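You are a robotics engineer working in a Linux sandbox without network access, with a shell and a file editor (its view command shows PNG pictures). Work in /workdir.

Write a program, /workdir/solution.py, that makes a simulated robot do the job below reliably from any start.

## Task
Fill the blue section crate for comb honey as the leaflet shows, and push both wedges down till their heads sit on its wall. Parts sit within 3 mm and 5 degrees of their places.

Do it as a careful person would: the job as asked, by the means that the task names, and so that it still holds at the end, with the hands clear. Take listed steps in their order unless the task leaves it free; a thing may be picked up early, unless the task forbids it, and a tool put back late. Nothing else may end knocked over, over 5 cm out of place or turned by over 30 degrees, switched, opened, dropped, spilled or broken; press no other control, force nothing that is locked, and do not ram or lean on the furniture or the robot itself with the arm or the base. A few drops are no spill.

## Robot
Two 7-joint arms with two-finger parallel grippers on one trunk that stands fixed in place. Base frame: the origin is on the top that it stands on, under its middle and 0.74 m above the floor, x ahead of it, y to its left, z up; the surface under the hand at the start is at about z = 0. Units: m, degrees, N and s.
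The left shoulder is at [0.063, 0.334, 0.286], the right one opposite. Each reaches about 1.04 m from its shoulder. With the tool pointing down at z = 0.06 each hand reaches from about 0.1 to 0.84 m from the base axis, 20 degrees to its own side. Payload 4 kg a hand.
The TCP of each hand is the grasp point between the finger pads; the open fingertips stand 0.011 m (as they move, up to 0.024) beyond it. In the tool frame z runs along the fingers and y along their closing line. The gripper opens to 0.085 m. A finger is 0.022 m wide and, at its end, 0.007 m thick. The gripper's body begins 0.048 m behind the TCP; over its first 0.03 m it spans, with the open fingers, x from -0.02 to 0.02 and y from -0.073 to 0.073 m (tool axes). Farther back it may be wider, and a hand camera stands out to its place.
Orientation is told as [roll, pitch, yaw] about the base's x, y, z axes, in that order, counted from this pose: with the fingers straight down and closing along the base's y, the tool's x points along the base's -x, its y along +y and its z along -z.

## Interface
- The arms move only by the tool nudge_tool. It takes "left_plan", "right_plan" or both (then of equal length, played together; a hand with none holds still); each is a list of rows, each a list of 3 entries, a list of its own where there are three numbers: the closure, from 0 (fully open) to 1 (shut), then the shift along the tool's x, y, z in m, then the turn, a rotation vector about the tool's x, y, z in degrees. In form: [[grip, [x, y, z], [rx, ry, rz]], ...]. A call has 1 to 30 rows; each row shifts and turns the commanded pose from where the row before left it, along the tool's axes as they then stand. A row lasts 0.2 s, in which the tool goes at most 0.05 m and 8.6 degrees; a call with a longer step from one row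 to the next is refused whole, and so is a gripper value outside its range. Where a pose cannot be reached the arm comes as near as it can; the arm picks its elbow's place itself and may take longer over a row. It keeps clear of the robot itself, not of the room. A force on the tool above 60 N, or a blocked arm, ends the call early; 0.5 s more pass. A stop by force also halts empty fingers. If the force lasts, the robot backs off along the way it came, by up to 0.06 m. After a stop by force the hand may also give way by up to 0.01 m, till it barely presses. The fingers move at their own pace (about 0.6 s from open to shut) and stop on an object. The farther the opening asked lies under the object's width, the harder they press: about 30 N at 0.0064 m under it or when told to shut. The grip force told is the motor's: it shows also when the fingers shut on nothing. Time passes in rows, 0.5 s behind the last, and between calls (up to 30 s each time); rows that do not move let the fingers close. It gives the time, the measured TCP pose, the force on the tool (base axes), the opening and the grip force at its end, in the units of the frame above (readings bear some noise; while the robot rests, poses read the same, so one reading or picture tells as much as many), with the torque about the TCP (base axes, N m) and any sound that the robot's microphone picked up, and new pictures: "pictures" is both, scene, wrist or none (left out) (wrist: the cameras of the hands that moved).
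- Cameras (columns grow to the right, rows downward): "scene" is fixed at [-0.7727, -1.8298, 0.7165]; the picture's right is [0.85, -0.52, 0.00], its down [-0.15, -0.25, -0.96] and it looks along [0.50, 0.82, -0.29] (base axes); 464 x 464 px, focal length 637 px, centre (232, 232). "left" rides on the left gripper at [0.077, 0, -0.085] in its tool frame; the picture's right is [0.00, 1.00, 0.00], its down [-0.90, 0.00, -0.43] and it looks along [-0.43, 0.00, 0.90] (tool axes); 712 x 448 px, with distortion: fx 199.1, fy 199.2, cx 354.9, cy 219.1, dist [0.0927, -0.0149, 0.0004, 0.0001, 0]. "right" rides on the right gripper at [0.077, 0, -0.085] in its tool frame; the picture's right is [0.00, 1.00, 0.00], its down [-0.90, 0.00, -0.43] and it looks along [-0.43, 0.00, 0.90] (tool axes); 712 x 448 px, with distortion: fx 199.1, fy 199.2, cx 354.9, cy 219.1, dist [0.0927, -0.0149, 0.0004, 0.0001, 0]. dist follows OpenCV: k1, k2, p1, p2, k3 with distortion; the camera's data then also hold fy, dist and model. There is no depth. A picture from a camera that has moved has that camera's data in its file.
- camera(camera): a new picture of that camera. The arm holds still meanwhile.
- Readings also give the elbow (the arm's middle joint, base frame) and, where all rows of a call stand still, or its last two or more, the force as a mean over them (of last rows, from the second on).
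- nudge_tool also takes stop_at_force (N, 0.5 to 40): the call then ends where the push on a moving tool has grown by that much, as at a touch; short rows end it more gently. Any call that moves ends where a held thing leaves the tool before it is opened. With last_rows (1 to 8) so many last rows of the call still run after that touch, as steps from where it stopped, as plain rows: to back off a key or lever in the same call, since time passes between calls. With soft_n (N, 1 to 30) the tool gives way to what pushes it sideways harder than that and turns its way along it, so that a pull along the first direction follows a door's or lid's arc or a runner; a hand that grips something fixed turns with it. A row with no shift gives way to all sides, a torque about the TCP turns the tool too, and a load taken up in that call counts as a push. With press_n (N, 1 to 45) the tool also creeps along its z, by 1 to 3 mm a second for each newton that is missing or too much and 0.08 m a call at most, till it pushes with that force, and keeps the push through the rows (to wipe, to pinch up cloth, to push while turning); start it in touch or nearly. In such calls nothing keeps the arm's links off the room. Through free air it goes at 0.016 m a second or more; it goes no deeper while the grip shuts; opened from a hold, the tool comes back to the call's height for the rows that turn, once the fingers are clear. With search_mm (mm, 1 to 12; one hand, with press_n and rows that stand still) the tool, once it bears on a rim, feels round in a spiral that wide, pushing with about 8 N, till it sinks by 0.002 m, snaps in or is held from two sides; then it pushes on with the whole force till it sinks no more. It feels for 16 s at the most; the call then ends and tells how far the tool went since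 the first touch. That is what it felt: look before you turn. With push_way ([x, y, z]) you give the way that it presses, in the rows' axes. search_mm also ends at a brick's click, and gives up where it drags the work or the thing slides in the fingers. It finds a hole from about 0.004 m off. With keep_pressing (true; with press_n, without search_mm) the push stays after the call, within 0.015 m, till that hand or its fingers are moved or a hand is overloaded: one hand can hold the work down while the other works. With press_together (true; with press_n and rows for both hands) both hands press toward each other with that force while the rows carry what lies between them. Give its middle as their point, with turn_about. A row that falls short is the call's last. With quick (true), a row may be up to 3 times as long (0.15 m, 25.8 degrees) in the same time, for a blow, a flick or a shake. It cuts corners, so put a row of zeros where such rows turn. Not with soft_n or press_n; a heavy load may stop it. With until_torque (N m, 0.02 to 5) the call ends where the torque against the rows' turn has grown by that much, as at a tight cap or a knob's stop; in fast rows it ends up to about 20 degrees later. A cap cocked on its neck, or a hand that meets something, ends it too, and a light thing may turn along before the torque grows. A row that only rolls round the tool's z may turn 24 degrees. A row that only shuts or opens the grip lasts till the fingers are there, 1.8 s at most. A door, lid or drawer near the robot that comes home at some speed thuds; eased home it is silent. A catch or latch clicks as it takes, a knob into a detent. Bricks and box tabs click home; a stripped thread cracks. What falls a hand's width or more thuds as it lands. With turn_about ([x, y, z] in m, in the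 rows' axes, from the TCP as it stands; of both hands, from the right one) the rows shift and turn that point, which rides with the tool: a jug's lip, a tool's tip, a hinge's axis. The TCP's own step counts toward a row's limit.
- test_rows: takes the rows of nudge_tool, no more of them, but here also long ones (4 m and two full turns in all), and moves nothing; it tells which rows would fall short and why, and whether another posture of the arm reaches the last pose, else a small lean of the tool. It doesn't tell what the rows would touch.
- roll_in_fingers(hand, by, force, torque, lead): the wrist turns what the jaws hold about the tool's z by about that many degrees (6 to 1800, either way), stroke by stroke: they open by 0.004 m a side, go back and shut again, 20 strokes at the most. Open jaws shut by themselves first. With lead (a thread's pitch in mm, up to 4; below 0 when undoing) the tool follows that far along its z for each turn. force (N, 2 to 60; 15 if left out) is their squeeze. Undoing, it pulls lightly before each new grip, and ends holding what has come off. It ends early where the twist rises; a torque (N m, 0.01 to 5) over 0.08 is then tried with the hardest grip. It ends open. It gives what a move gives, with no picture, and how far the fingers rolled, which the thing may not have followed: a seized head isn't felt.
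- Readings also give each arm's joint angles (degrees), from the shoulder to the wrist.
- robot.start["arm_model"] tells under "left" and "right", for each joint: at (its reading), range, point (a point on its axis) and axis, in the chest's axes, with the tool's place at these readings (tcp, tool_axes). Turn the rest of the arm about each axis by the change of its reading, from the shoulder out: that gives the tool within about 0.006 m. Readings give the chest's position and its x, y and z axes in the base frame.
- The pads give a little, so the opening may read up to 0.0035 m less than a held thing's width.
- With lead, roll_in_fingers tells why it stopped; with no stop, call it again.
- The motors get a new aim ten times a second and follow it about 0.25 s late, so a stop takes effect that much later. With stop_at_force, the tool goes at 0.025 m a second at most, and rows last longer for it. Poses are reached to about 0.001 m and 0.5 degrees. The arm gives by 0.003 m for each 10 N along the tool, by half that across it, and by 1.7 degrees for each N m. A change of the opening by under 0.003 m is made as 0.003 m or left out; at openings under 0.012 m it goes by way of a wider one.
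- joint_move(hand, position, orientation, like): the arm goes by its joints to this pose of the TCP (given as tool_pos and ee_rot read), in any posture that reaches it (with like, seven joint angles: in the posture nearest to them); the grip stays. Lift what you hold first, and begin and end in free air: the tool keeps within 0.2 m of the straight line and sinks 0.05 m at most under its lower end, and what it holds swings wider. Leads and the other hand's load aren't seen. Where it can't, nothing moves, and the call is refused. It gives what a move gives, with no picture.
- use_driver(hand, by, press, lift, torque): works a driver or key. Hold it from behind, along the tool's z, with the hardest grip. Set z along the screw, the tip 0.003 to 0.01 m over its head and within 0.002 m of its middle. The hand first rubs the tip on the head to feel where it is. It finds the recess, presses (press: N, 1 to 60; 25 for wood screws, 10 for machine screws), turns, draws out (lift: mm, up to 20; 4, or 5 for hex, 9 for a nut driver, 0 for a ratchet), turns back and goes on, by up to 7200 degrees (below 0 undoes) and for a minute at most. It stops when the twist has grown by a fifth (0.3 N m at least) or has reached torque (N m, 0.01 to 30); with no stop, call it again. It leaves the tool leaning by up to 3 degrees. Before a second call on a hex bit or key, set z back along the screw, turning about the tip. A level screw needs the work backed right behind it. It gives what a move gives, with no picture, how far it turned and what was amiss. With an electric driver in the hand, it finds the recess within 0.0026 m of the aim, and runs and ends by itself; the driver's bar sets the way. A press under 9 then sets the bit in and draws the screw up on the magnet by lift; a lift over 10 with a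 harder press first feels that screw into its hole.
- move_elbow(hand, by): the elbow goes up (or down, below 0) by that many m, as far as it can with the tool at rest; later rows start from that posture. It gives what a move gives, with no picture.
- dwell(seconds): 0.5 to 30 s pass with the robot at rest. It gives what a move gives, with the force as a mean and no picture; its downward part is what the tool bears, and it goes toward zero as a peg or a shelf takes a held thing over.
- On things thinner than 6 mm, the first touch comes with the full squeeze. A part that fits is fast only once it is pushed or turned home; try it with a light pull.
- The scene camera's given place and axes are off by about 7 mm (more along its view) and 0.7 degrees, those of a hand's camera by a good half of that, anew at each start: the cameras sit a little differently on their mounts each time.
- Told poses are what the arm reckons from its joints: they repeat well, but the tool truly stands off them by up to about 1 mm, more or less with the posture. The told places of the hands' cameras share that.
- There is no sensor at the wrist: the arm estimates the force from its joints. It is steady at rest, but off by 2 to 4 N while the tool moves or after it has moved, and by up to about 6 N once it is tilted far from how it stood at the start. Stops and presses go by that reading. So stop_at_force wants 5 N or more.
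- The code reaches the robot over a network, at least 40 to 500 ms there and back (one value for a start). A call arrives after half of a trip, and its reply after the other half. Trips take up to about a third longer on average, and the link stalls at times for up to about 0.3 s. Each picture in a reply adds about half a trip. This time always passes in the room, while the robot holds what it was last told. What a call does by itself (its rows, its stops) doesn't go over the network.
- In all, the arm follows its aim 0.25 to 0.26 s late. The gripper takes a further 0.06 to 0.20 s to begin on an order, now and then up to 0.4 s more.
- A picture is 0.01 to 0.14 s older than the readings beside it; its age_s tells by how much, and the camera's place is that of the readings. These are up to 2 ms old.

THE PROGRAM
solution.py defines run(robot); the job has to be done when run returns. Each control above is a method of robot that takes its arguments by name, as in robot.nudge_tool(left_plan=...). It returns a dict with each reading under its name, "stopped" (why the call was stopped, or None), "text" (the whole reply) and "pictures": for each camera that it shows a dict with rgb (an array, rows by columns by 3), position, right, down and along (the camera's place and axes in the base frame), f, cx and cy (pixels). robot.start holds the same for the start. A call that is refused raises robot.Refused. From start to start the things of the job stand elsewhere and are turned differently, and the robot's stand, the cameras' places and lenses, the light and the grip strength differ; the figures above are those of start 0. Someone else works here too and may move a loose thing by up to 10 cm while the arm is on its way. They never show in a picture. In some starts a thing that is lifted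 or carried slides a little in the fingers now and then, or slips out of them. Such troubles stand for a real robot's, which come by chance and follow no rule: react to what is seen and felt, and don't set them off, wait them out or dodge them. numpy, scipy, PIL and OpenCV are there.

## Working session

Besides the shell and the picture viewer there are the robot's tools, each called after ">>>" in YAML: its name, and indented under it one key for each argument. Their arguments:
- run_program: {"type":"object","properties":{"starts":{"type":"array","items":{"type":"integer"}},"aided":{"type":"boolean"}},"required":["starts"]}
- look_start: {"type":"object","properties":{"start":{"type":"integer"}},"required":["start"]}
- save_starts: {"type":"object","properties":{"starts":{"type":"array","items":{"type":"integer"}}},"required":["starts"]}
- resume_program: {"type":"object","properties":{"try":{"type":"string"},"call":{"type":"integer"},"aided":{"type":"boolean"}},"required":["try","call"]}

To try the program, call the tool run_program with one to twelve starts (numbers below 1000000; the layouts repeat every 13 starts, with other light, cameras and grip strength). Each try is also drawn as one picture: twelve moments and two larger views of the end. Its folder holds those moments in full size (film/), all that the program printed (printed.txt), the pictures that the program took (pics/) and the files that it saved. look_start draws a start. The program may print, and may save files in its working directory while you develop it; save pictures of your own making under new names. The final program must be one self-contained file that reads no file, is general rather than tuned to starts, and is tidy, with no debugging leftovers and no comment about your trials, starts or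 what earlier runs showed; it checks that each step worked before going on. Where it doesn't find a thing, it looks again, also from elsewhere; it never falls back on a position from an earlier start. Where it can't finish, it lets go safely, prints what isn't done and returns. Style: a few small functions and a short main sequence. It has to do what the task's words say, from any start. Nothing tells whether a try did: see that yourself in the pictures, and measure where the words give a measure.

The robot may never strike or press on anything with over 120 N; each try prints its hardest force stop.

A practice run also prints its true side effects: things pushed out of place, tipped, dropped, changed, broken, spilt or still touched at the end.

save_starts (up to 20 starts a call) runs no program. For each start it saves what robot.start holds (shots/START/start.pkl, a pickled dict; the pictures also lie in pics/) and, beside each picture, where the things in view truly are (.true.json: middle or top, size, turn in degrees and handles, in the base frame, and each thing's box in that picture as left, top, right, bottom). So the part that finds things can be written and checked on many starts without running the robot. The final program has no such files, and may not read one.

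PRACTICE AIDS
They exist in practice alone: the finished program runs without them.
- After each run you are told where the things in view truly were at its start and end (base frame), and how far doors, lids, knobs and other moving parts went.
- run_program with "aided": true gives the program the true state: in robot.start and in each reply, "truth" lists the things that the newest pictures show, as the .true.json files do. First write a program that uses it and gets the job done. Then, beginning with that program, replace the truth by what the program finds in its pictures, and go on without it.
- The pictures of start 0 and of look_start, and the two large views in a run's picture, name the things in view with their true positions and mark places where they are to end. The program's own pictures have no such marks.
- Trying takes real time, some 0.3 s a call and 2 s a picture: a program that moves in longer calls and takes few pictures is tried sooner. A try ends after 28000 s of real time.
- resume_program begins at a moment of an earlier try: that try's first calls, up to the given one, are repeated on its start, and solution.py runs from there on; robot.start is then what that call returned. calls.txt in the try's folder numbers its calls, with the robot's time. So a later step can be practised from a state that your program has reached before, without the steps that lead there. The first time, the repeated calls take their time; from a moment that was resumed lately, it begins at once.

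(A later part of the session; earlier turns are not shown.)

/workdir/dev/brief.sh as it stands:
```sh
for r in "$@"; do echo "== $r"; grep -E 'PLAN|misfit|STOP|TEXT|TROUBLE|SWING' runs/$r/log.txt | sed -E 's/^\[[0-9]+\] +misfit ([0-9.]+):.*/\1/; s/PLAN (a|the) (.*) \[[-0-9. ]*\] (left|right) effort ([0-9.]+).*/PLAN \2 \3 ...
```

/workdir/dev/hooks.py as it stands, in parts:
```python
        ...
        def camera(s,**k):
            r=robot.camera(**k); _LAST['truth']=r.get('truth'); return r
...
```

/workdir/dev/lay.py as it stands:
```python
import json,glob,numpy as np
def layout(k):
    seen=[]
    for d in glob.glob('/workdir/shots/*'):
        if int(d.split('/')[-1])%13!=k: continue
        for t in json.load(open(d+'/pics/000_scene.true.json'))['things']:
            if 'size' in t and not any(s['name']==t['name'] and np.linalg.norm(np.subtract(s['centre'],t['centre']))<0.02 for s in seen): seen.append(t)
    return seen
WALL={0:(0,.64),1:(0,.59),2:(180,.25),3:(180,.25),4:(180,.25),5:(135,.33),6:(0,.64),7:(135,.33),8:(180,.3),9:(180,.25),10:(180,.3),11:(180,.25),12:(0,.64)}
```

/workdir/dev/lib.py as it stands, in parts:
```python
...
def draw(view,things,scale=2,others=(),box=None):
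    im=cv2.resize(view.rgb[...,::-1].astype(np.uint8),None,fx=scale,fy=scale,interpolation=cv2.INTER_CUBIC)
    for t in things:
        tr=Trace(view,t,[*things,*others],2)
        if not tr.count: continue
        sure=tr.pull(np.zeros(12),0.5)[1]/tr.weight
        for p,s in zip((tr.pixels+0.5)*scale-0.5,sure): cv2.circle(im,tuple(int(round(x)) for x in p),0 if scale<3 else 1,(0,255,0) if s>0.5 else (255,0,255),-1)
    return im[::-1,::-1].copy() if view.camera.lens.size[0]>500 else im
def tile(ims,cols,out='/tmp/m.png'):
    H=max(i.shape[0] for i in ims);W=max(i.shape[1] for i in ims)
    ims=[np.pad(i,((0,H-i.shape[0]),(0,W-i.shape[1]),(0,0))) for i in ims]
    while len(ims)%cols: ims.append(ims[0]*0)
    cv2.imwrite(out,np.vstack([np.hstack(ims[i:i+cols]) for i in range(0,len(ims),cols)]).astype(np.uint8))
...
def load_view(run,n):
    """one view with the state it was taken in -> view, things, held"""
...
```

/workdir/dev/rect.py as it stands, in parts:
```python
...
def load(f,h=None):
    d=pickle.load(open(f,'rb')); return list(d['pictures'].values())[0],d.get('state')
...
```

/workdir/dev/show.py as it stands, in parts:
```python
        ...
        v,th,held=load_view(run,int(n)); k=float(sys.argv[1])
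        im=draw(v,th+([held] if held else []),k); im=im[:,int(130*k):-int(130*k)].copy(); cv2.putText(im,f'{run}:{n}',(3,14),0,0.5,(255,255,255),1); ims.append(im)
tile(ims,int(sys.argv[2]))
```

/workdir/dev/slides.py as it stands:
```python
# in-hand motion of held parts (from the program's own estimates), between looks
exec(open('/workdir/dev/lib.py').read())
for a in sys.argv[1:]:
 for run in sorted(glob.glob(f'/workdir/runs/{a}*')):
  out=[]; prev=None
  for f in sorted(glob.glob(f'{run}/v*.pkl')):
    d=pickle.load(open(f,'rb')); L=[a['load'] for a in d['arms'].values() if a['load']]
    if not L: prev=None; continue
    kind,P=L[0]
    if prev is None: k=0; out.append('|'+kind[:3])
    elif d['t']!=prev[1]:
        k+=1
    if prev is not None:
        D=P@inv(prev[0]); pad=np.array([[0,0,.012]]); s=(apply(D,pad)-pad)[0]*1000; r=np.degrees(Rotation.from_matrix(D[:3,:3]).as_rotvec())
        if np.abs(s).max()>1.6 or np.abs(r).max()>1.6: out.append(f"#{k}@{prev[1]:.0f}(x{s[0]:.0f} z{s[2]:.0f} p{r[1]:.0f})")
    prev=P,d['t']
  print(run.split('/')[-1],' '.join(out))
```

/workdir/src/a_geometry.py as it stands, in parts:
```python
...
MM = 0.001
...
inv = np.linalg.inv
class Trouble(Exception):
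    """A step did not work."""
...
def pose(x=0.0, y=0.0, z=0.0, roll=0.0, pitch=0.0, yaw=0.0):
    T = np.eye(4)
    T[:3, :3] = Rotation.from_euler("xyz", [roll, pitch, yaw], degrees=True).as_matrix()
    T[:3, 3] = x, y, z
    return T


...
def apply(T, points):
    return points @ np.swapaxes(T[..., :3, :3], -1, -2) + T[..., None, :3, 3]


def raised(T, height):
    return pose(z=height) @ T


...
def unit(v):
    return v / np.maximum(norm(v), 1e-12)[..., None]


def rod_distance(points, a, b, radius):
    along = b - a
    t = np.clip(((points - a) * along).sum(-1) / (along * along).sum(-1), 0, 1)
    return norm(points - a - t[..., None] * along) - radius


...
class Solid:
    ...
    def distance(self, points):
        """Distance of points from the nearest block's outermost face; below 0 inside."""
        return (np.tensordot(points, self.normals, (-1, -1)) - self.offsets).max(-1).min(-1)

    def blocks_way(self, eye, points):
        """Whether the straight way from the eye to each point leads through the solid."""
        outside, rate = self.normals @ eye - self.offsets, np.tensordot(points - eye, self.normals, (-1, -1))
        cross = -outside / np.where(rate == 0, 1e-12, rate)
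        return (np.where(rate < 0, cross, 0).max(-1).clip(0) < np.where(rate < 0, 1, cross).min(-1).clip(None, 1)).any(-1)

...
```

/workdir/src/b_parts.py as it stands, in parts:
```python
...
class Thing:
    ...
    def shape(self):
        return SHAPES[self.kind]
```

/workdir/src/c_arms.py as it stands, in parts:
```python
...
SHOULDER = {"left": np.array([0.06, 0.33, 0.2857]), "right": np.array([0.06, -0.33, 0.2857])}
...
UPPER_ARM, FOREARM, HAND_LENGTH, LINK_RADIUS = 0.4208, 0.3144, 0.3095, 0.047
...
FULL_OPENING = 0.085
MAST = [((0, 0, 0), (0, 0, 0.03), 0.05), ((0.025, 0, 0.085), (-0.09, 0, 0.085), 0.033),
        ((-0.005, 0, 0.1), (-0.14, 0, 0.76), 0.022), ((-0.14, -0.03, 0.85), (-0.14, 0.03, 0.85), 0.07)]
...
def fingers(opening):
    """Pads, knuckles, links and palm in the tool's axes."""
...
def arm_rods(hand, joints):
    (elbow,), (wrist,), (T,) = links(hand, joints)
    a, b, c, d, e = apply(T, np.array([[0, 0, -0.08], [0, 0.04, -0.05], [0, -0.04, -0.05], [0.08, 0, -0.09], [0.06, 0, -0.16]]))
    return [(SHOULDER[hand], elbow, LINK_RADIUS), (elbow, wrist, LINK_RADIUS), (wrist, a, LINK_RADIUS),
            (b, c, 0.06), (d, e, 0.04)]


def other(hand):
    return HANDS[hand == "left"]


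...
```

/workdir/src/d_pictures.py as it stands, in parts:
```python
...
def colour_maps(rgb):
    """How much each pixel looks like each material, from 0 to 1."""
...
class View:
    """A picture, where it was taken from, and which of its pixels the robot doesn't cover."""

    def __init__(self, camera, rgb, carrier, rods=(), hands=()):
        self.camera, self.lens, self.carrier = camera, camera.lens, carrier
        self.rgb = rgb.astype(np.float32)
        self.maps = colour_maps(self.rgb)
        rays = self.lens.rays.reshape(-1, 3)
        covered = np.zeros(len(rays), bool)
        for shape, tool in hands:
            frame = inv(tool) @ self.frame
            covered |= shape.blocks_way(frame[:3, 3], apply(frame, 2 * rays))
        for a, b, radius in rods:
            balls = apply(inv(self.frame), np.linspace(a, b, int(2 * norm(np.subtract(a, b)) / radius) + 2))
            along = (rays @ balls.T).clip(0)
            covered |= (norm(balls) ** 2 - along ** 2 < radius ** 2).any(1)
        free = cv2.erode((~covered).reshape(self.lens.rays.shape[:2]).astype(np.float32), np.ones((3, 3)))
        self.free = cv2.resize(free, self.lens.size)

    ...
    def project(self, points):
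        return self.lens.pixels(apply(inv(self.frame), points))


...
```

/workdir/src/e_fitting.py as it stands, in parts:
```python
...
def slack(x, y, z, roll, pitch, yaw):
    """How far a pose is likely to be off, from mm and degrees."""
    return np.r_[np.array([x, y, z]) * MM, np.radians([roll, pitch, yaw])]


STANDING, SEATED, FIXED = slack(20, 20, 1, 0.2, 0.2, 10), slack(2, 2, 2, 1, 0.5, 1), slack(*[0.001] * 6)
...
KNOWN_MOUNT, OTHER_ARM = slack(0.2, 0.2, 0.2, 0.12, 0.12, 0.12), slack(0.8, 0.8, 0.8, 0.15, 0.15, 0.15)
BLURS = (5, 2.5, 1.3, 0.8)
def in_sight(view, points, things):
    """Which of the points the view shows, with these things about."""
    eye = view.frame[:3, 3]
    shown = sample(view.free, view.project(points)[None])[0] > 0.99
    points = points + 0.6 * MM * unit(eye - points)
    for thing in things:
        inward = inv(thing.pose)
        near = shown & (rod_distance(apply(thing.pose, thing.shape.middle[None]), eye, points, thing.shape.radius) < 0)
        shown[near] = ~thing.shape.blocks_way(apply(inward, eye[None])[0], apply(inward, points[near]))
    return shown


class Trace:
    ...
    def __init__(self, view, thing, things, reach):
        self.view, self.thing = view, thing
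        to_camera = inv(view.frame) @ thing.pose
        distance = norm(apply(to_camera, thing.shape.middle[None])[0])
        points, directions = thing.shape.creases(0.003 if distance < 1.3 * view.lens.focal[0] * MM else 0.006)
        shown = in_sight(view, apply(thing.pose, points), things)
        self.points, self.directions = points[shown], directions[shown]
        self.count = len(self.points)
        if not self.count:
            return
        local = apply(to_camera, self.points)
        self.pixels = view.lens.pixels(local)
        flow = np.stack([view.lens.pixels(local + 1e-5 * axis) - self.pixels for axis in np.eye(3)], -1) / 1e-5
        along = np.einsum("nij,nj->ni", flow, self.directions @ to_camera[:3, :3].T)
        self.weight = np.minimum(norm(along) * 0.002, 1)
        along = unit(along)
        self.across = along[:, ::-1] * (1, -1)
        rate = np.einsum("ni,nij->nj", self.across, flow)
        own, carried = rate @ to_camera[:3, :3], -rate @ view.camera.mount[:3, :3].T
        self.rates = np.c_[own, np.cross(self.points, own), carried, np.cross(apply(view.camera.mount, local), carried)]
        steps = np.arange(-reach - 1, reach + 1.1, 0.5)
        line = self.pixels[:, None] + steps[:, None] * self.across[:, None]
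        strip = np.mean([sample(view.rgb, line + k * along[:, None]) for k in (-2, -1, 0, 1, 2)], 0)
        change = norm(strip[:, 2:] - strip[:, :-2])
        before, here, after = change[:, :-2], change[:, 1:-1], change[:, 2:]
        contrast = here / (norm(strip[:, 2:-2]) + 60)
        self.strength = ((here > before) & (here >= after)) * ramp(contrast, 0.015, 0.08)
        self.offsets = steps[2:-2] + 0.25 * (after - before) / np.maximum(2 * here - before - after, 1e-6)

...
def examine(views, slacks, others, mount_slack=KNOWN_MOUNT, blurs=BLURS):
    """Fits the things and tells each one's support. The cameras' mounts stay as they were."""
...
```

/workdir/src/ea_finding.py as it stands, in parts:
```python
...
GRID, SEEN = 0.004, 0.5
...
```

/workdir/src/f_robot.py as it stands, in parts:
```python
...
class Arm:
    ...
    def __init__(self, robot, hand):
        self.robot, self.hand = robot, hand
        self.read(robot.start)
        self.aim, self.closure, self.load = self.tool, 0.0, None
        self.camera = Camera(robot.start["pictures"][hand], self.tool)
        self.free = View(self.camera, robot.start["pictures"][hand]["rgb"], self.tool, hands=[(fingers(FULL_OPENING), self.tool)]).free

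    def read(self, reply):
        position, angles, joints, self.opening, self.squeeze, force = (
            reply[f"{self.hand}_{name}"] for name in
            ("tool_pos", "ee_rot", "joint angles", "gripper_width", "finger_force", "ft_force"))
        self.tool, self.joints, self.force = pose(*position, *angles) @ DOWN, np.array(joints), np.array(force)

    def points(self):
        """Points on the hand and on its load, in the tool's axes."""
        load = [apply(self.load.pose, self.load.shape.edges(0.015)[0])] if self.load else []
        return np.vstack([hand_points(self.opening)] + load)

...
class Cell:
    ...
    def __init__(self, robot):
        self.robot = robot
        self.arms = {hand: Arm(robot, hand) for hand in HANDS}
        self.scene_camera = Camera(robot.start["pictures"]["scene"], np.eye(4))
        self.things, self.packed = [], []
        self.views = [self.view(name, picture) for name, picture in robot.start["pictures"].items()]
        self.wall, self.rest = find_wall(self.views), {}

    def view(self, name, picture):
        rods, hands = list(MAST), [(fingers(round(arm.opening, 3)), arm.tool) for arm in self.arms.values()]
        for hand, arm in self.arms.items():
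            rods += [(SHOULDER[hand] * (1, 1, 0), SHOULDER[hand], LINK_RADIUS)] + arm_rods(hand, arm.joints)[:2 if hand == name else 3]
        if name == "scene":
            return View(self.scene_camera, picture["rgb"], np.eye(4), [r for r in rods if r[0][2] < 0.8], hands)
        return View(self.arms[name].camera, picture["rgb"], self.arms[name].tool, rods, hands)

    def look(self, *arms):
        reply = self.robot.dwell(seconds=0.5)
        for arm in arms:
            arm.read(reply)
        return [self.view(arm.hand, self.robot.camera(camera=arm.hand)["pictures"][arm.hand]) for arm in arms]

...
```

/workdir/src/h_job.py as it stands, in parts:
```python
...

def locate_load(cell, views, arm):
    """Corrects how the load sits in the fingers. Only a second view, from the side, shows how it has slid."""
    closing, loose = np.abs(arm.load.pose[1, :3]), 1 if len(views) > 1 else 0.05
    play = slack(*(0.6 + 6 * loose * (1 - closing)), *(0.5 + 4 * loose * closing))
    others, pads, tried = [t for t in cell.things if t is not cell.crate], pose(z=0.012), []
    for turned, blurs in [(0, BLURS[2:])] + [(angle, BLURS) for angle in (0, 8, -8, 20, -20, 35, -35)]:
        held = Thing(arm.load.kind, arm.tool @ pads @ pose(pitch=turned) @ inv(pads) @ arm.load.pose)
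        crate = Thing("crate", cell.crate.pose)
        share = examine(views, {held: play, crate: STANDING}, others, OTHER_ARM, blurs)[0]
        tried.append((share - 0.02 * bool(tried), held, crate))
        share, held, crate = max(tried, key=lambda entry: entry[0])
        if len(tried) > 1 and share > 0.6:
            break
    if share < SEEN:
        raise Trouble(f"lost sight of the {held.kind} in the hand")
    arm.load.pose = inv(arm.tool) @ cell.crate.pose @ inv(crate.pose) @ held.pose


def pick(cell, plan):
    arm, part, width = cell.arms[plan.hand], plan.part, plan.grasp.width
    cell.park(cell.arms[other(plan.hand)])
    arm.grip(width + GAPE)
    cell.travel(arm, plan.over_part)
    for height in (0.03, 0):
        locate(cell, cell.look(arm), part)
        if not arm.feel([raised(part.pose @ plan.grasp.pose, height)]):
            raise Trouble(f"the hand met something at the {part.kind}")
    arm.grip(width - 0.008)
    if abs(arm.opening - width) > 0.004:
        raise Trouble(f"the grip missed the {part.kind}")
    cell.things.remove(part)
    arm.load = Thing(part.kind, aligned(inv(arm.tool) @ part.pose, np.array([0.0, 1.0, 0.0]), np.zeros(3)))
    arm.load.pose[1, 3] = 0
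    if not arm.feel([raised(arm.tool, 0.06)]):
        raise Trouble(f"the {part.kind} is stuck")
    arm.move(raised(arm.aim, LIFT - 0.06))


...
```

View /tmp/m.png

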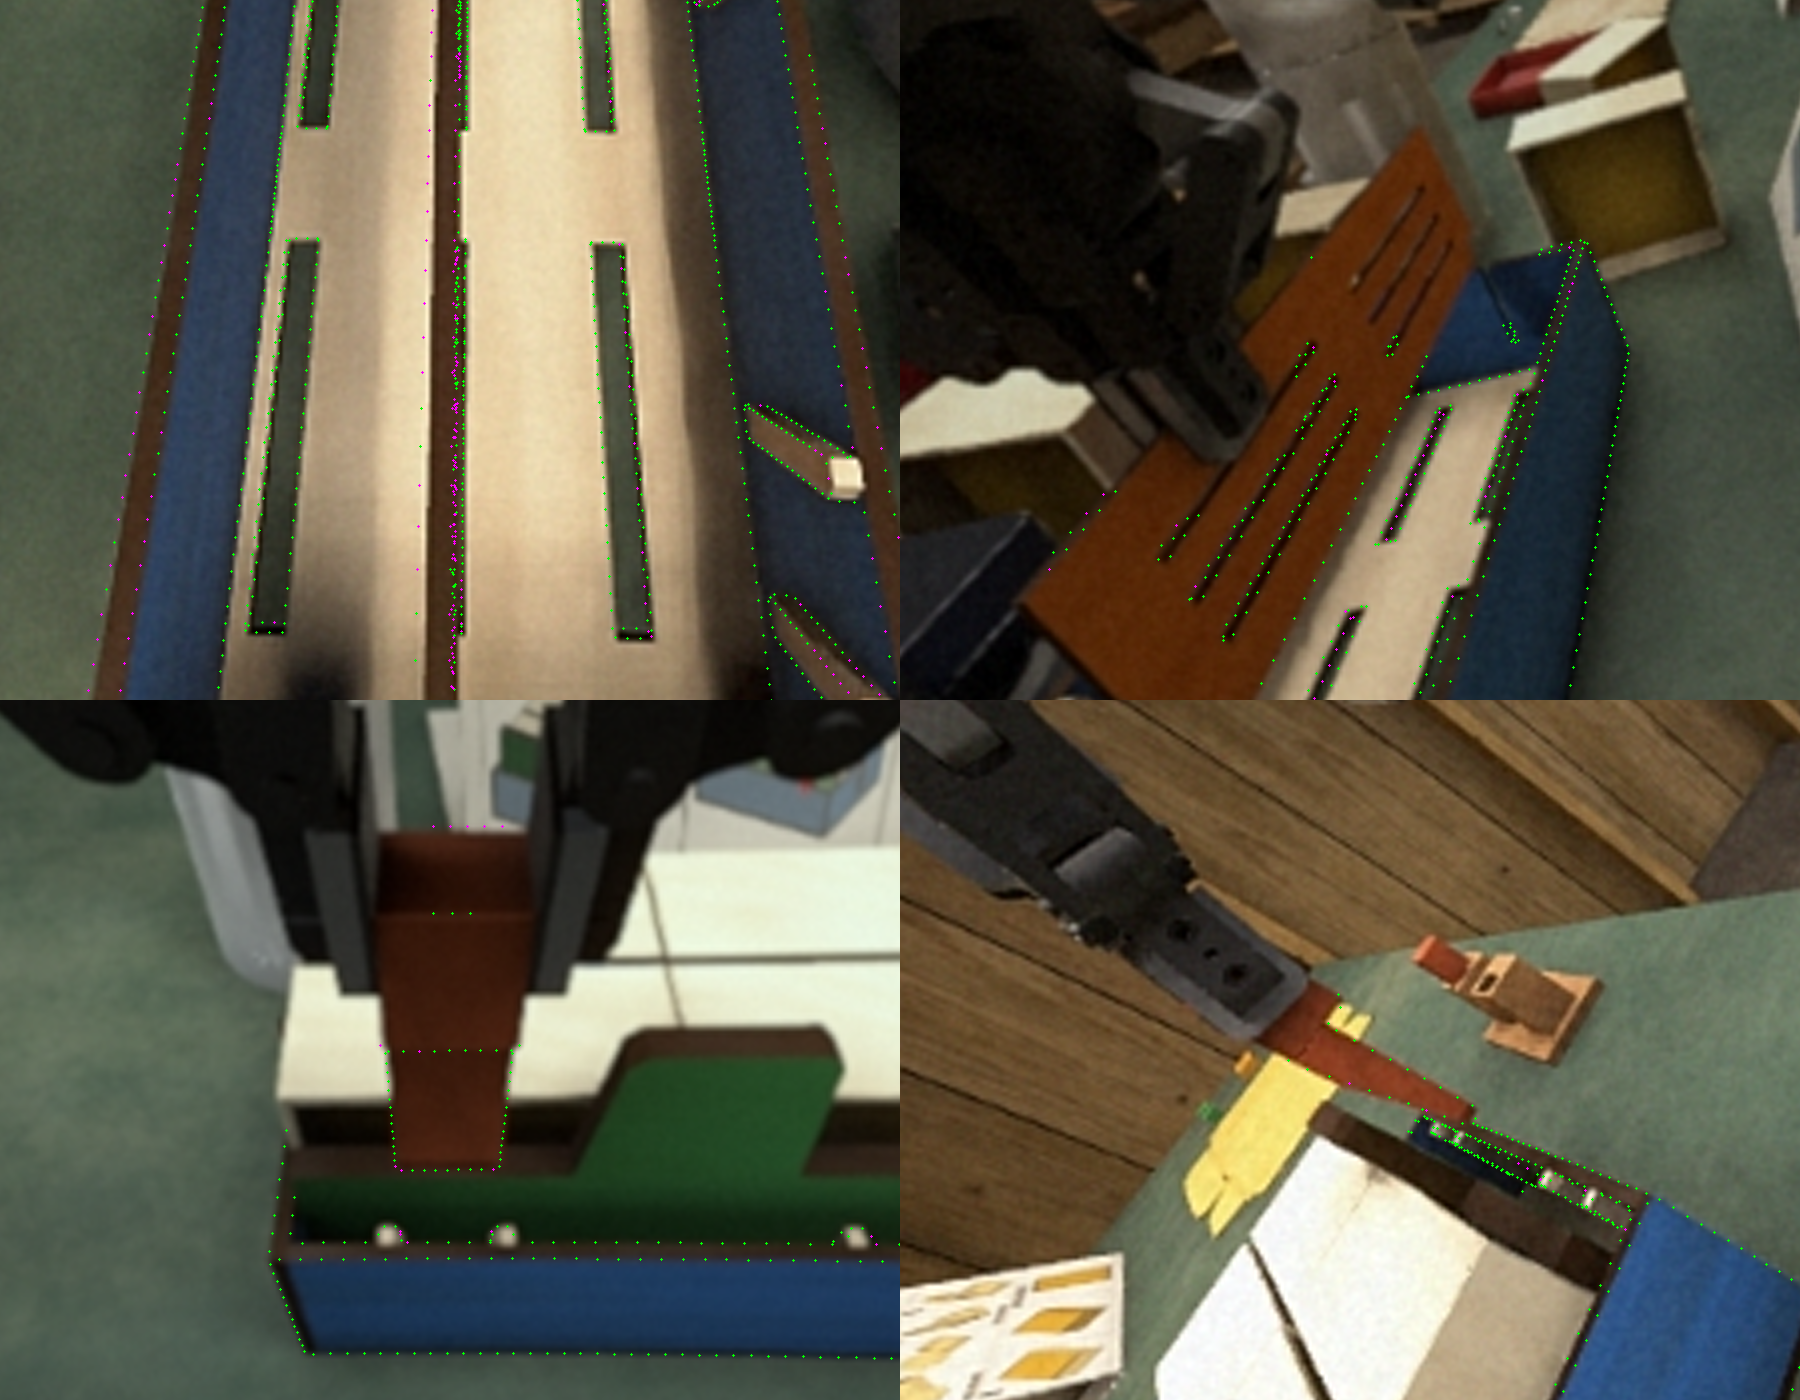

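```bash
cd /workdir
python - <<'EOF'
s=open('src/e_fitting.py').read()
s=s.replace('''        shown = in_sight(view, apply(thing.pose, points), things)
''','''        grazed = thing.shape.distance(points + 0.006 * unit(inv(to_camera)[:3, 3] - points)) < 0.6 * MM
        shown = in_sight(view, apply(thing.pose, points), things) & ~grazed
''')
open('src/e_fitting.py','w').write(s)
s=open('src/h_job.py').read()
a=s.index('def locate_load'); b=s.index('def pick')
s=s[:a]+'''def locate_load(cell, views, arm):
    """Corrects how the load sits in the fingers. It is taken to have slid only where the pictures fit clearly better so."""
    closing, pads = np.abs(arm.load.pose[1, :3]), arm.tool @ pose(z=0.012)
    firm, loose = (slack(*(0.5 + 6 * k * (1 - closing)), *(0.4 + 4 * k * closing)) for k in (0, 1 if len(views) > 1 else 0.2))
    guesses = [(0, 0, firm, BLURS[2:]), (0, 0, loose, BLURS[2:]), (0, 0, loose, BLURS)]
    guesses += [(drop, turned, loose, BLURS) for turned in (0, 8, -8, 18, -18, 32, -32) for drop in (0.003, 0.01)]
    others, tried = [t for t in cell.things if t is not cell.crate], []
    for drop, turned, play, blurs in guesses:
        held = Thing(arm.load.kind, raised(pads @ pose(pitch=turned) @ inv(pads) @ arm.held().pose, -drop))
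        crate = Thing("crate", cell.crate.pose)
        share = examine(views, {held: play, crate: STANDING}, others, OTHER_ARM, blurs)[0]
        tried.append((share - (0.05 if tried else 0), held, crate))
        share, held, crate = max(tried, key=lambda entry: entry[0])
        if len(tried) > 2 and share > 0.6:
            break
    if share < SEEN:
        raise Trouble(f"lost sight of the {held.kind} in the hand")
    arm.load.pose = inv(arm.tool) @ cell.crate.pose @ inv(crate.pose) @ held.pose


'''+s[b:]
open('src/h_job.py','w').write(s)
EOF
time OMP_NUM_THREADS=1 python dev/t_load.py 013
```

```text
start0 sep 79(0,0,0;0) 80(0,0,0;-1) 75(1,0,-1;0) 68(0,0,0;0) 72(1,0,0;-1) 71(0,0,1;0) 
start0 sec 72(1,-1,1;1) 73(0,0,1;1) 71(1,-1,1;0) 71(1,0,1;0) 75(1,1,0;0) 73(0,0,0;1) 
start0 sec 64(1,-1,0;1) 69(0,0,1;1) 67(0,0,0;0) 66(1,0,1;0) 65(1,0,0;0) 73(0,0,0;0) 
start0 sec 67(0,1,0;0) 70(0,1,0;0) 72(0,1,-1;0) 71(1,1,0;0) 77(1,1,-1;0) 77(0,0,-1;0) 
start0 sec 69(1,0,1;0) 71(1,0,0;0) 70(1,1,1;0) 73(1,0,1;0) 71(0,1,0;0) 75(0,0,2;0)
start1 sep 73(-1,-1,-1;0) 75(0,0,-1;0) 76(0,0,0;0) 79(-1,-1,0;0) 76(-1,0,1;1) 77(0,-1,0;0) 71(-1,0,0;0) 78(-1,-1,0;0) 76(0,-1,0;0) 79(-1,0,0;0) 77(-1,0,0;0) 77(0,0,0;1) 74(0,1,0;0) 75(-1,0,0;0) 77(0,0,0;0) 77(-1,0,0;1) 80(-1,0,1;-1)
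start12 sep 82(0,-1,0;0) 81(0,-1,1;0) 79(-1,-1,1;0) 79(0,-1,1;0) 78(0,-1,0;0) 80(1,0,1;0) 
start12 sec 67(0,1,0;0) 62(0,1,0;-1) 66(0,1,0;-1) 66(-1,1,0;-1) 68(0,1,0;-1) 70(0,1,0;0) 
start12 sec 68(1,0,0;0) 66(0,0,0;0) 69(0,0,0;-1) 65(0,0,0;0) 70(1,0,0;-1) 70(1,0,0;-1)
start2 sep 82(1,0,0;0) 82(0,-1,0;0) 79(0,-1,1;0) 78(1,0,0;0) 79(0,0,0;0) 82(0,-1,0;0) 82(0,-1,0;0) 81(0,0,1;0) 80(0,0,0;0) 76(0,0,0;0) 81(0,0,1;0) 81(0,0,1;0) 
start2 sec 73(0,1,0;0) 72(-1,0,0;0) 78(0,0,1;0) 76(-1,0,0;0) 71(0,-1,0;0) 78(-1,0,1;1) 
start2 sec 74(0,1,0;-1) 74(0,1,0;-1) 72(0,0,0;0) 73(0,0,0;-1) 76(-1,1,0;-1) 76(0,0,0;0) 
start2 sec 70(0,0,0;0) 71(-1,-1,0;0) 69(0,0,0;0) 71(0,-1,0;0) 75(0,0,0;0) 77(0,0,1;0) 
start2 sec 79(1,1,0;0) 80(1,1,0;0) 77(1,1,0;0) 76(1,1,0;0) 72(0,0,0;0) 75(0,0,0;0) 
start2 fol 71(0,0,1;0) 76(0,0,0;0) 81(0,0,0;0) 79(-1,-1,0;0) 79(0,0,1;0) 77(0,0,0;0) 
start2 wed 71(-1,1,-1;0) 70(-1,1,-1;-1) 71(0,1,0;0) 63(-1,1,0;0) 68(-1,0,3;-2)*130 68(-1,1,-1;1) 69(0,1,-1;0) 70(0,1,0;1) 61(0,1,0;-1) 70(0,0,2;-1) 69(0,1,-1;2)*142 70(0,1,-1;0) 71(0,1,-1;0) 62(0,1,0;0) 68(0,0,3;-3)*150 69(0,0,2;-2)*152
start5 sep 82(1,0,1;0) 79(1,0,0;0) 82(0,-1,1;0) 79(1,0,0;1) 78(0,-1,1;0) 80(-1,0,0;0) 77(0,0,0;1) 77(0,0,1;1) 83(0,-1,0;0) 79(0,-1,0;1) 79(0,0,0;0) 81(0,0,1;0) 80(0,0,0;0) 79(0,-1,0;0) 74(0,0,0;1) 78(0,-1,0;1) 
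start5 sec 68(0,1,-1;1) 64(1,0,-1;-1) 71(1,0,-1;-1) 68(0,0,0;0) 72(0,1,-1;-1) 71(0,1,-1;-1) 
start5 sec 66(0,1,0;-1) 67(1,1,0;0) 66(0,1,0;-1) 63(0,0,0;0) 64(1,0,-1;0) 69(1,0,-1;1) 
start5 sec 66(1,0,1;0) 67(0,1,0;0) 66(1,0,-1;0) 65(0,0,-1;0) 69(0,0,0;0) 68(1,0,0;0) 
start5 sec 76(1,0,0;0) 77(0,-1,1;0) 74(1,-1,0;-1) 74(1,0,0;0) 67(0,-1,1;0) 69(1,-1,0;0) 
start5 fol 71(0,-1,0;0) 72(1,-1,0;0) 79(1,0,0;0) 78(0,1,0;0) 76(1,1,0;0) 72(0,1,0;0) 
start5 wed 71(0,1,-1;1) 70(0,1,-1;0) 69(0,1,-1;0) 66(0,2,-1;0) 70(1,0,1;1) 71(0,1,0;-1) 67(0,1,0;-1) 68(0,0,0;-1) 
start5 wed 75(0,1,-1;0) 75(0,1,0;-1) 75(-1,1,-1;-1) 72(0,1,-1;-1)
start9 sep 84(-1,1,0;0) 83(0,1,-1;0) 82(0,1,0;0) 81(0,0,0;0) 81(0,1,0;0) 81(1,1,1;0) 
start9 sec 78(0,1,0;0) 79(1,1,0;0) 81(0,1,1;0) 79(0,0,1;0) 79(1,1,1;-1) 80(0,0,0;-1) 
start9 sec 78(0,1,0;0) 79(1,1,0;0) 82(1,0,0;0) 79(1,0,0;0) 77(1,1,0;1) 77(1,0,0;-1) 
start9 sec 79(1,1,0;0) 80(1,1,1;0) 78(0,1,0;1) 79(1,0,0;0) 80(0,1,0;0) 79(0,1,0;0) 
start9 sec 76(0,0,1;0) 77(0,1,0;0) 82(0,1,0;0) 83(0,1,0;0) 82(0,0,1;1) 79(-1,1,0;1) 80(0,1,1;1) 83(0,1,1;1) 83(0,1,0;0) 76(0,1,0;0) 81(0,1,0;0) 
start9 fol 77(0,-2,0;0) 79(1,0,1;0) 77(1,0,1;0) 75(0,0,1;0) 80(0,0,0;0) 76(3,-6,0;0)*114 75(0,0,0;0) 
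start9 wed 65(1,0,1;0) 66(1,0,1;0) 68(0,0,0;0) 65(1,0,0;0) 65(0,1,-1;2)*130 
start9 wed 76(1,0,1;0) 75(0,1,1;0) 72(0,0,0;-1) 62(0,1,0;0)
real	1m32.967s
user	2m29.060s
sys	0m4.457s
```

```bash
cd /workdir && cat > dev/zoom.py <<'EOF'
# zoom.py k w h run:n,n : crops round the held part, drawn with the state of the NEXT look's load (i.e. after the fit)
exec(open('/workdir/dev/lib.py').read())
k,W,H=map(int,sys.argv[1:4]); ims=[]
for a in sys.argv[4:]:
  run,ns=a.split(':')
  for n in map(int,ns.split(',')):
    v,th,held=load_view(run,n); 
    held=held or next((Thing(a['load'][0],a['tool']@a['load'][1]) for a in v.d['arms'].values() if a['load']),th[-1])
    im=draw(v,[held,th[0]],k,others=[t for t in th[1:] if t is not held]); c=v.project(apply(held.pose,held.shape.middle[None]))[0]; cx,cy=(712-c[0])*k,(448-c[1])*k
    x0=int(np.clip(cx-W/2,0,712*k-W)); y0=int(np.clip(cy-H/2,0,448*k-H)); im=im[y0:y0+H,x0:x0+W].copy(); cv2.putText(im,f'{run}:{n}',(3,14),0,0.5,(255,255,255),1); ims.append(im)
tile(ims,min(len(ims),1800//W))
EOF
python dev/zoom.py 4 600 500 013_start2:128,129,131 013_start9:114,115,116; grep -E 'v11[246]' runs/013_start9/log.txt | cut -c1-130
```

```text
[558]   v112+ cra 0.72 moved -3.3 -0.1 0.2 -0.0 0.0 -0.3
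[558]   v112+ fol 0.80 at -1.3 -47.7 65.9 -0.0 0.1 0.3 moved 0.1 0.0 0.0 0.0 -0.1 -0.0 | cra 0.79 
[558]   v112+ fol 0.80 at -1.3 -47.7 66.0 -0.0 0.2 0.3 moved 0.1 0.0 0.1 0.0 -0.1 -0.0 | cra 0.79 
[564]   v114+ cra 0.77 moved 2.0 -0.0 0.0 -0.0 0.1 0.0
[564]   v114+ fol 0.74 at 2.0 -47.8 6.4 0.0 -1.3 0.3 moved 5.1 -0.0 -2.3 -0.0 -1.3 0.0 | cra 0.77 
[564]   v114+ fol 0.76 at -1.2 -47.8 9.7 -0.0 0.2 0.3 moved 1.9 -0.0 0.9 -0.0 0.2 0.0 | cra 0.77 
[568]   v116+ cra 0.80 moved 0.2 0.1 0.2 -0.0 0.0 -0.0
[568]   v116+ fol 0.75 at 1.1 -43.5 4.6 0.1 -0.5 -0.1 moved 0.9 -0.1 -0.9 -0.1 -0.3 -0.0 | cra 0.80 
[568]   v116+ fol 0.73 at -1.8 -43.5 7.4 0.1 0.6 -0.0 moved -1.8 -0.0 1.8 -0.1 0.8 0.0 | cra 0.80 
```

View /tmp/m.png

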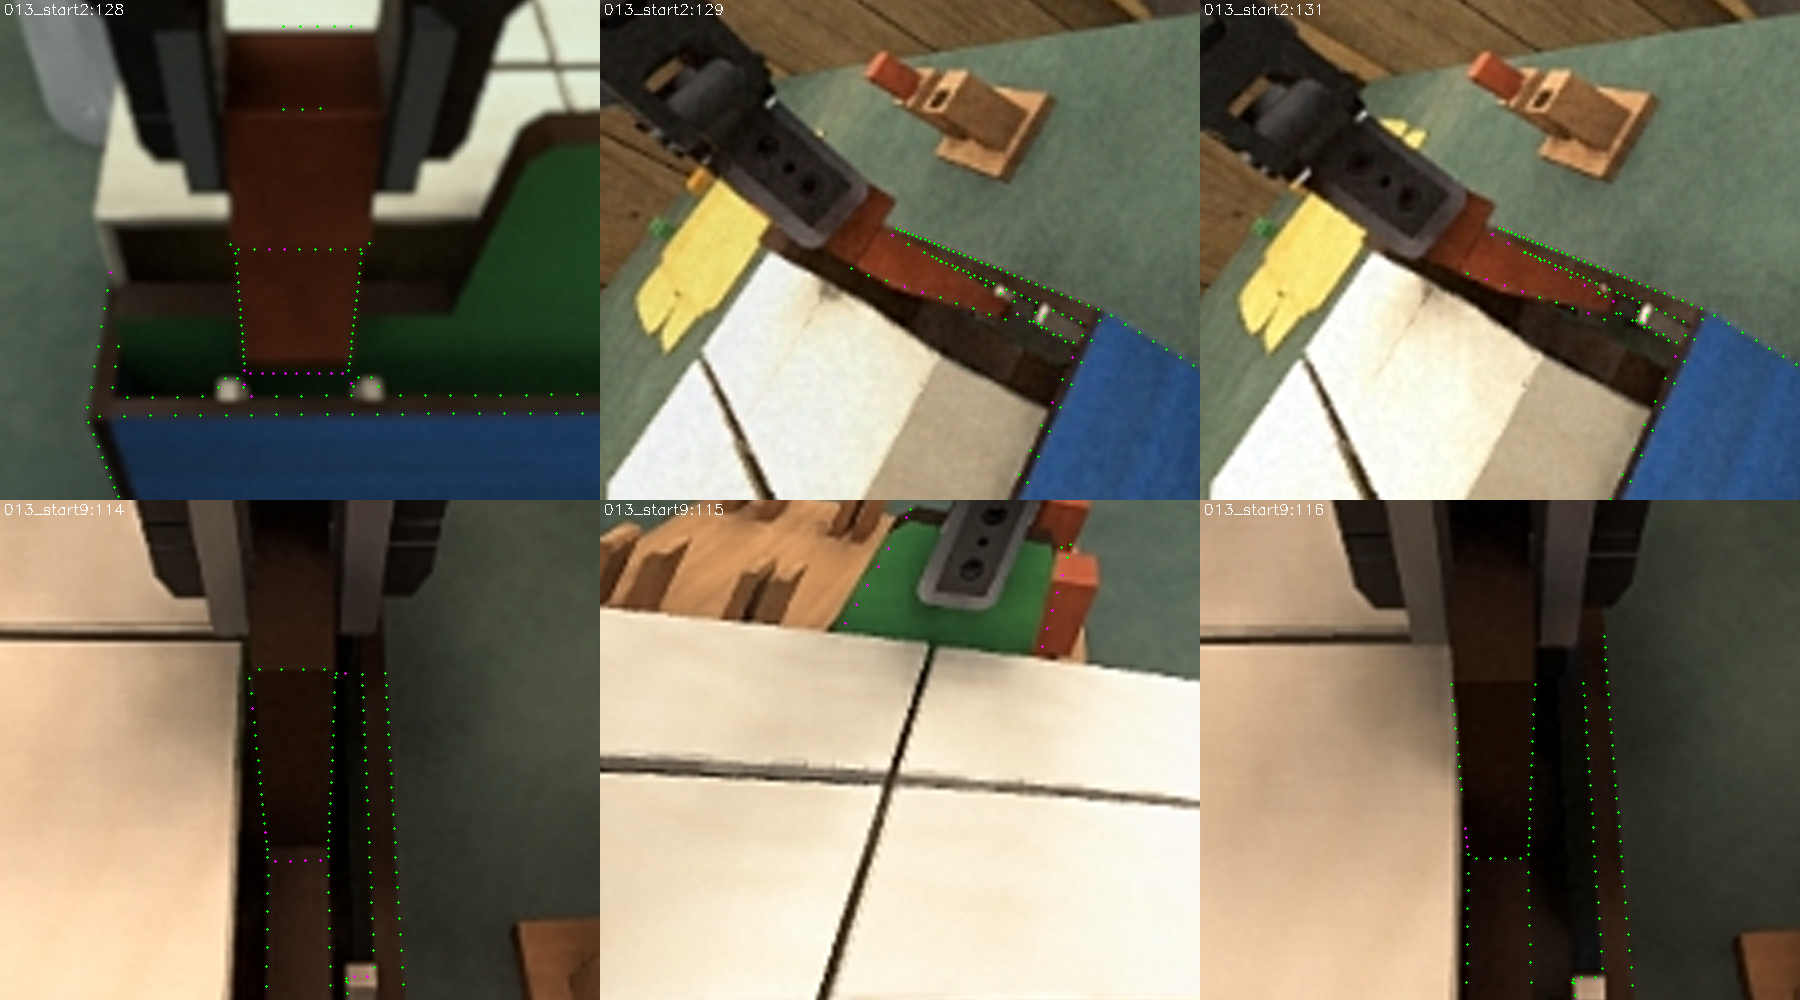

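```bash
cd /workdir && python - <<'EOF'
s=open('src/d_pictures.py').read()
a=s.index('    def __init__(self, camera, rgb, carrier, rods=(), hands=()):'); b=s.index('        for a, b, radius in rods:')
s=s[:a]+'''    def __init__(self, camera, rgb, carrier, rods=(), own_hand=None, other_hands=()):
        self.camera, self.lens, self.carrier, self.other_hands = camera, camera.lens, carrier, list(other_hands)
        self.rgb = rgb.astype(np.float32)
        self.maps = colour_maps(self.rgb)
        rays = self.lens.rays.reshape(-1, 3)
        covered = own_hand.blocks_way(camera.mount[:3, 3], apply(camera.mount, rays)) if own_hand else np.zeros(len(rays), bool)
'''+s[b:]
open('src/d_pictures.py','w').write(s)
s=open('src/e_fitting.py').read()
a=s.index('    for thing in things:\n        inward'); b=s.index('    return shown')
s=s[:a]+'''    for shape, T in [(thing.shape, thing.pose) for thing in things] + view.other_hands:
        near = shown & (rod_distance(apply(T, shape.middle[None]), eye, points, shape.radius) < 0)
        shown[near] = ~shape.blocks_way(apply(inv(T), eye[None])[0], apply(inv(T), points[near]))
'''+s[b:]
open('src/e_fitting.py','w').write(s)
s=open('src/f_robot.py').read()
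s=s.replace("self.tool, hands=[(fingers(FULL_OPENING), self.tool)]).free","self.tool, (), fingers(FULL_OPENING)).free")
a=s.index('    def view(self, name, picture):'); b=s.index('    def look(')
s=s[:a]+'''    def view(self, name, picture):
        rods, hands = list(MAST), {hand: (fingers(round(arm.opening, 3)), arm.tool) for hand, arm in self.arms.items()}
        for hand, arm in self.arms.items():
            rods += [(SHOULDER[hand] * (1, 1, 0), SHOULDER[hand], LINK_RADIUS)] + arm_rods(hand, arm.joints)[:2 if hand == name else 3]
        if name == "scene":
            return View(self.scene_camera, picture["rgb"], np.eye(4), [r for r in rods if r[0][2] < 0.8], None, hands.values())
        return View(self.arms[name].camera, picture["rgb"], self.arms[name].tool, rods, hands[name][0], [hands[other(name)]])

'''+s[b:]
open('src/f_robot.py','w').write(s)
EOF
time OMP_NUM_THREADS=1 python dev/t_load.py 013_start2 013_start5 013_start9 | grep -E 'wed|fol|\*'; python - <<'EOF'
import pickle
for n in (112,113,114,115,116):
    d=pickle.load(open(f'/workdir/runs/013_start9/v{n}.pkl','rb')); print(n,[(t['name'][:8],t['centre'],t['yaw'],t['tilt']) for t in d['truth'] if t['name'] in('section crate','follower board')])
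EOF
```

```text
start2 fol 71(0,0,1;0) 75(0,0,0;0) 80(0,0,0;0) 79(-1,-1,0;0) 79(0,0,1;0) 77(0,0,0;0) 
start2 wed 71(-1,1,-1;0) 70(-1,1,-1;-1) 71(0,1,0;0) 65(-1,0,0;0) 68(-1,0,2;-2)*130 66(-1,0,2;-1) 70(0,1,1;2)*134 70(0,0,2;2)*136 63(0,1,1;1) 69(0,1,1;-1) 65(0,0,2;-1) 70(0,1,1;1) 71(0,0,1;1) 64(0,0,2;1) 69(0,1,1;-1) 68(-1,1,1;-1)
start5 fol 71(0,0,0;0) 71(1,-1,0;0) 78(1,0,0;0) 77(0,1,0;0) 75(1,1,0;0) 72(0,1,0;0) 
start5 wed 71(0,1,-1;1) 70(0,1,-1;0) 69(0,1,-1;-1) 66(0,1,-1;-1) 71(1,0,1;1) 71(0,1,0;-1) 68(0,1,0;-1) 69(0,0,0;-1) 
start5 wed 75(0,1,-1;0) 74(-1,1,0;-1) 74(-1,1,-1;-1) 73(0,1,-1;-1)
start9 fol 78(0,-2,0;0) 79(1,0,1;0) 77(1,0,1;0) 75(0,0,1;0) 80(0,0,0;0) 76(3,-6,0;0)*114 75(0,0,0;0) 
start9 wed 67(1,0,0;0) 68(1,-1,0;0) 73(1,0,-1;0) 70(1,0,-1;0) 72(0,0,0;-1) 
start9 wed 73(1,0,1;0) 73(0,0,0;0) 72(0,0,0;0) 68(0,0,0;-1)
112 [('section ', [0.249, -0.279, 0.038], -174.0, 0), ('follower', [0.245, -0.232, 0.134], -173.0, 0)]
113 [('section ', [0.249, -0.279, 0.038], -174.0, 0), ('follower', [0.245, -0.232, 0.134], -173.0, 0)]
114 [('section ', [0.249, -0.279, 0.038], -174.0, 0), ('follower', [0.245, -0.232, 0.077], -173.0, 0)]
115 [('section ', [0.249, -0.279, 0.038], -174.0, 0), ('follower', [0.245, -0.232, 0.077], -173.0, 0)]
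116 [('section ', [0.249, -0.279, 0.038], -174.0, 0), ('follower', [0.244, -0.236, 0.073], -174.0, 0)]
real	1m3.045s
user	1m35.430s
sys	0m2.359s
```

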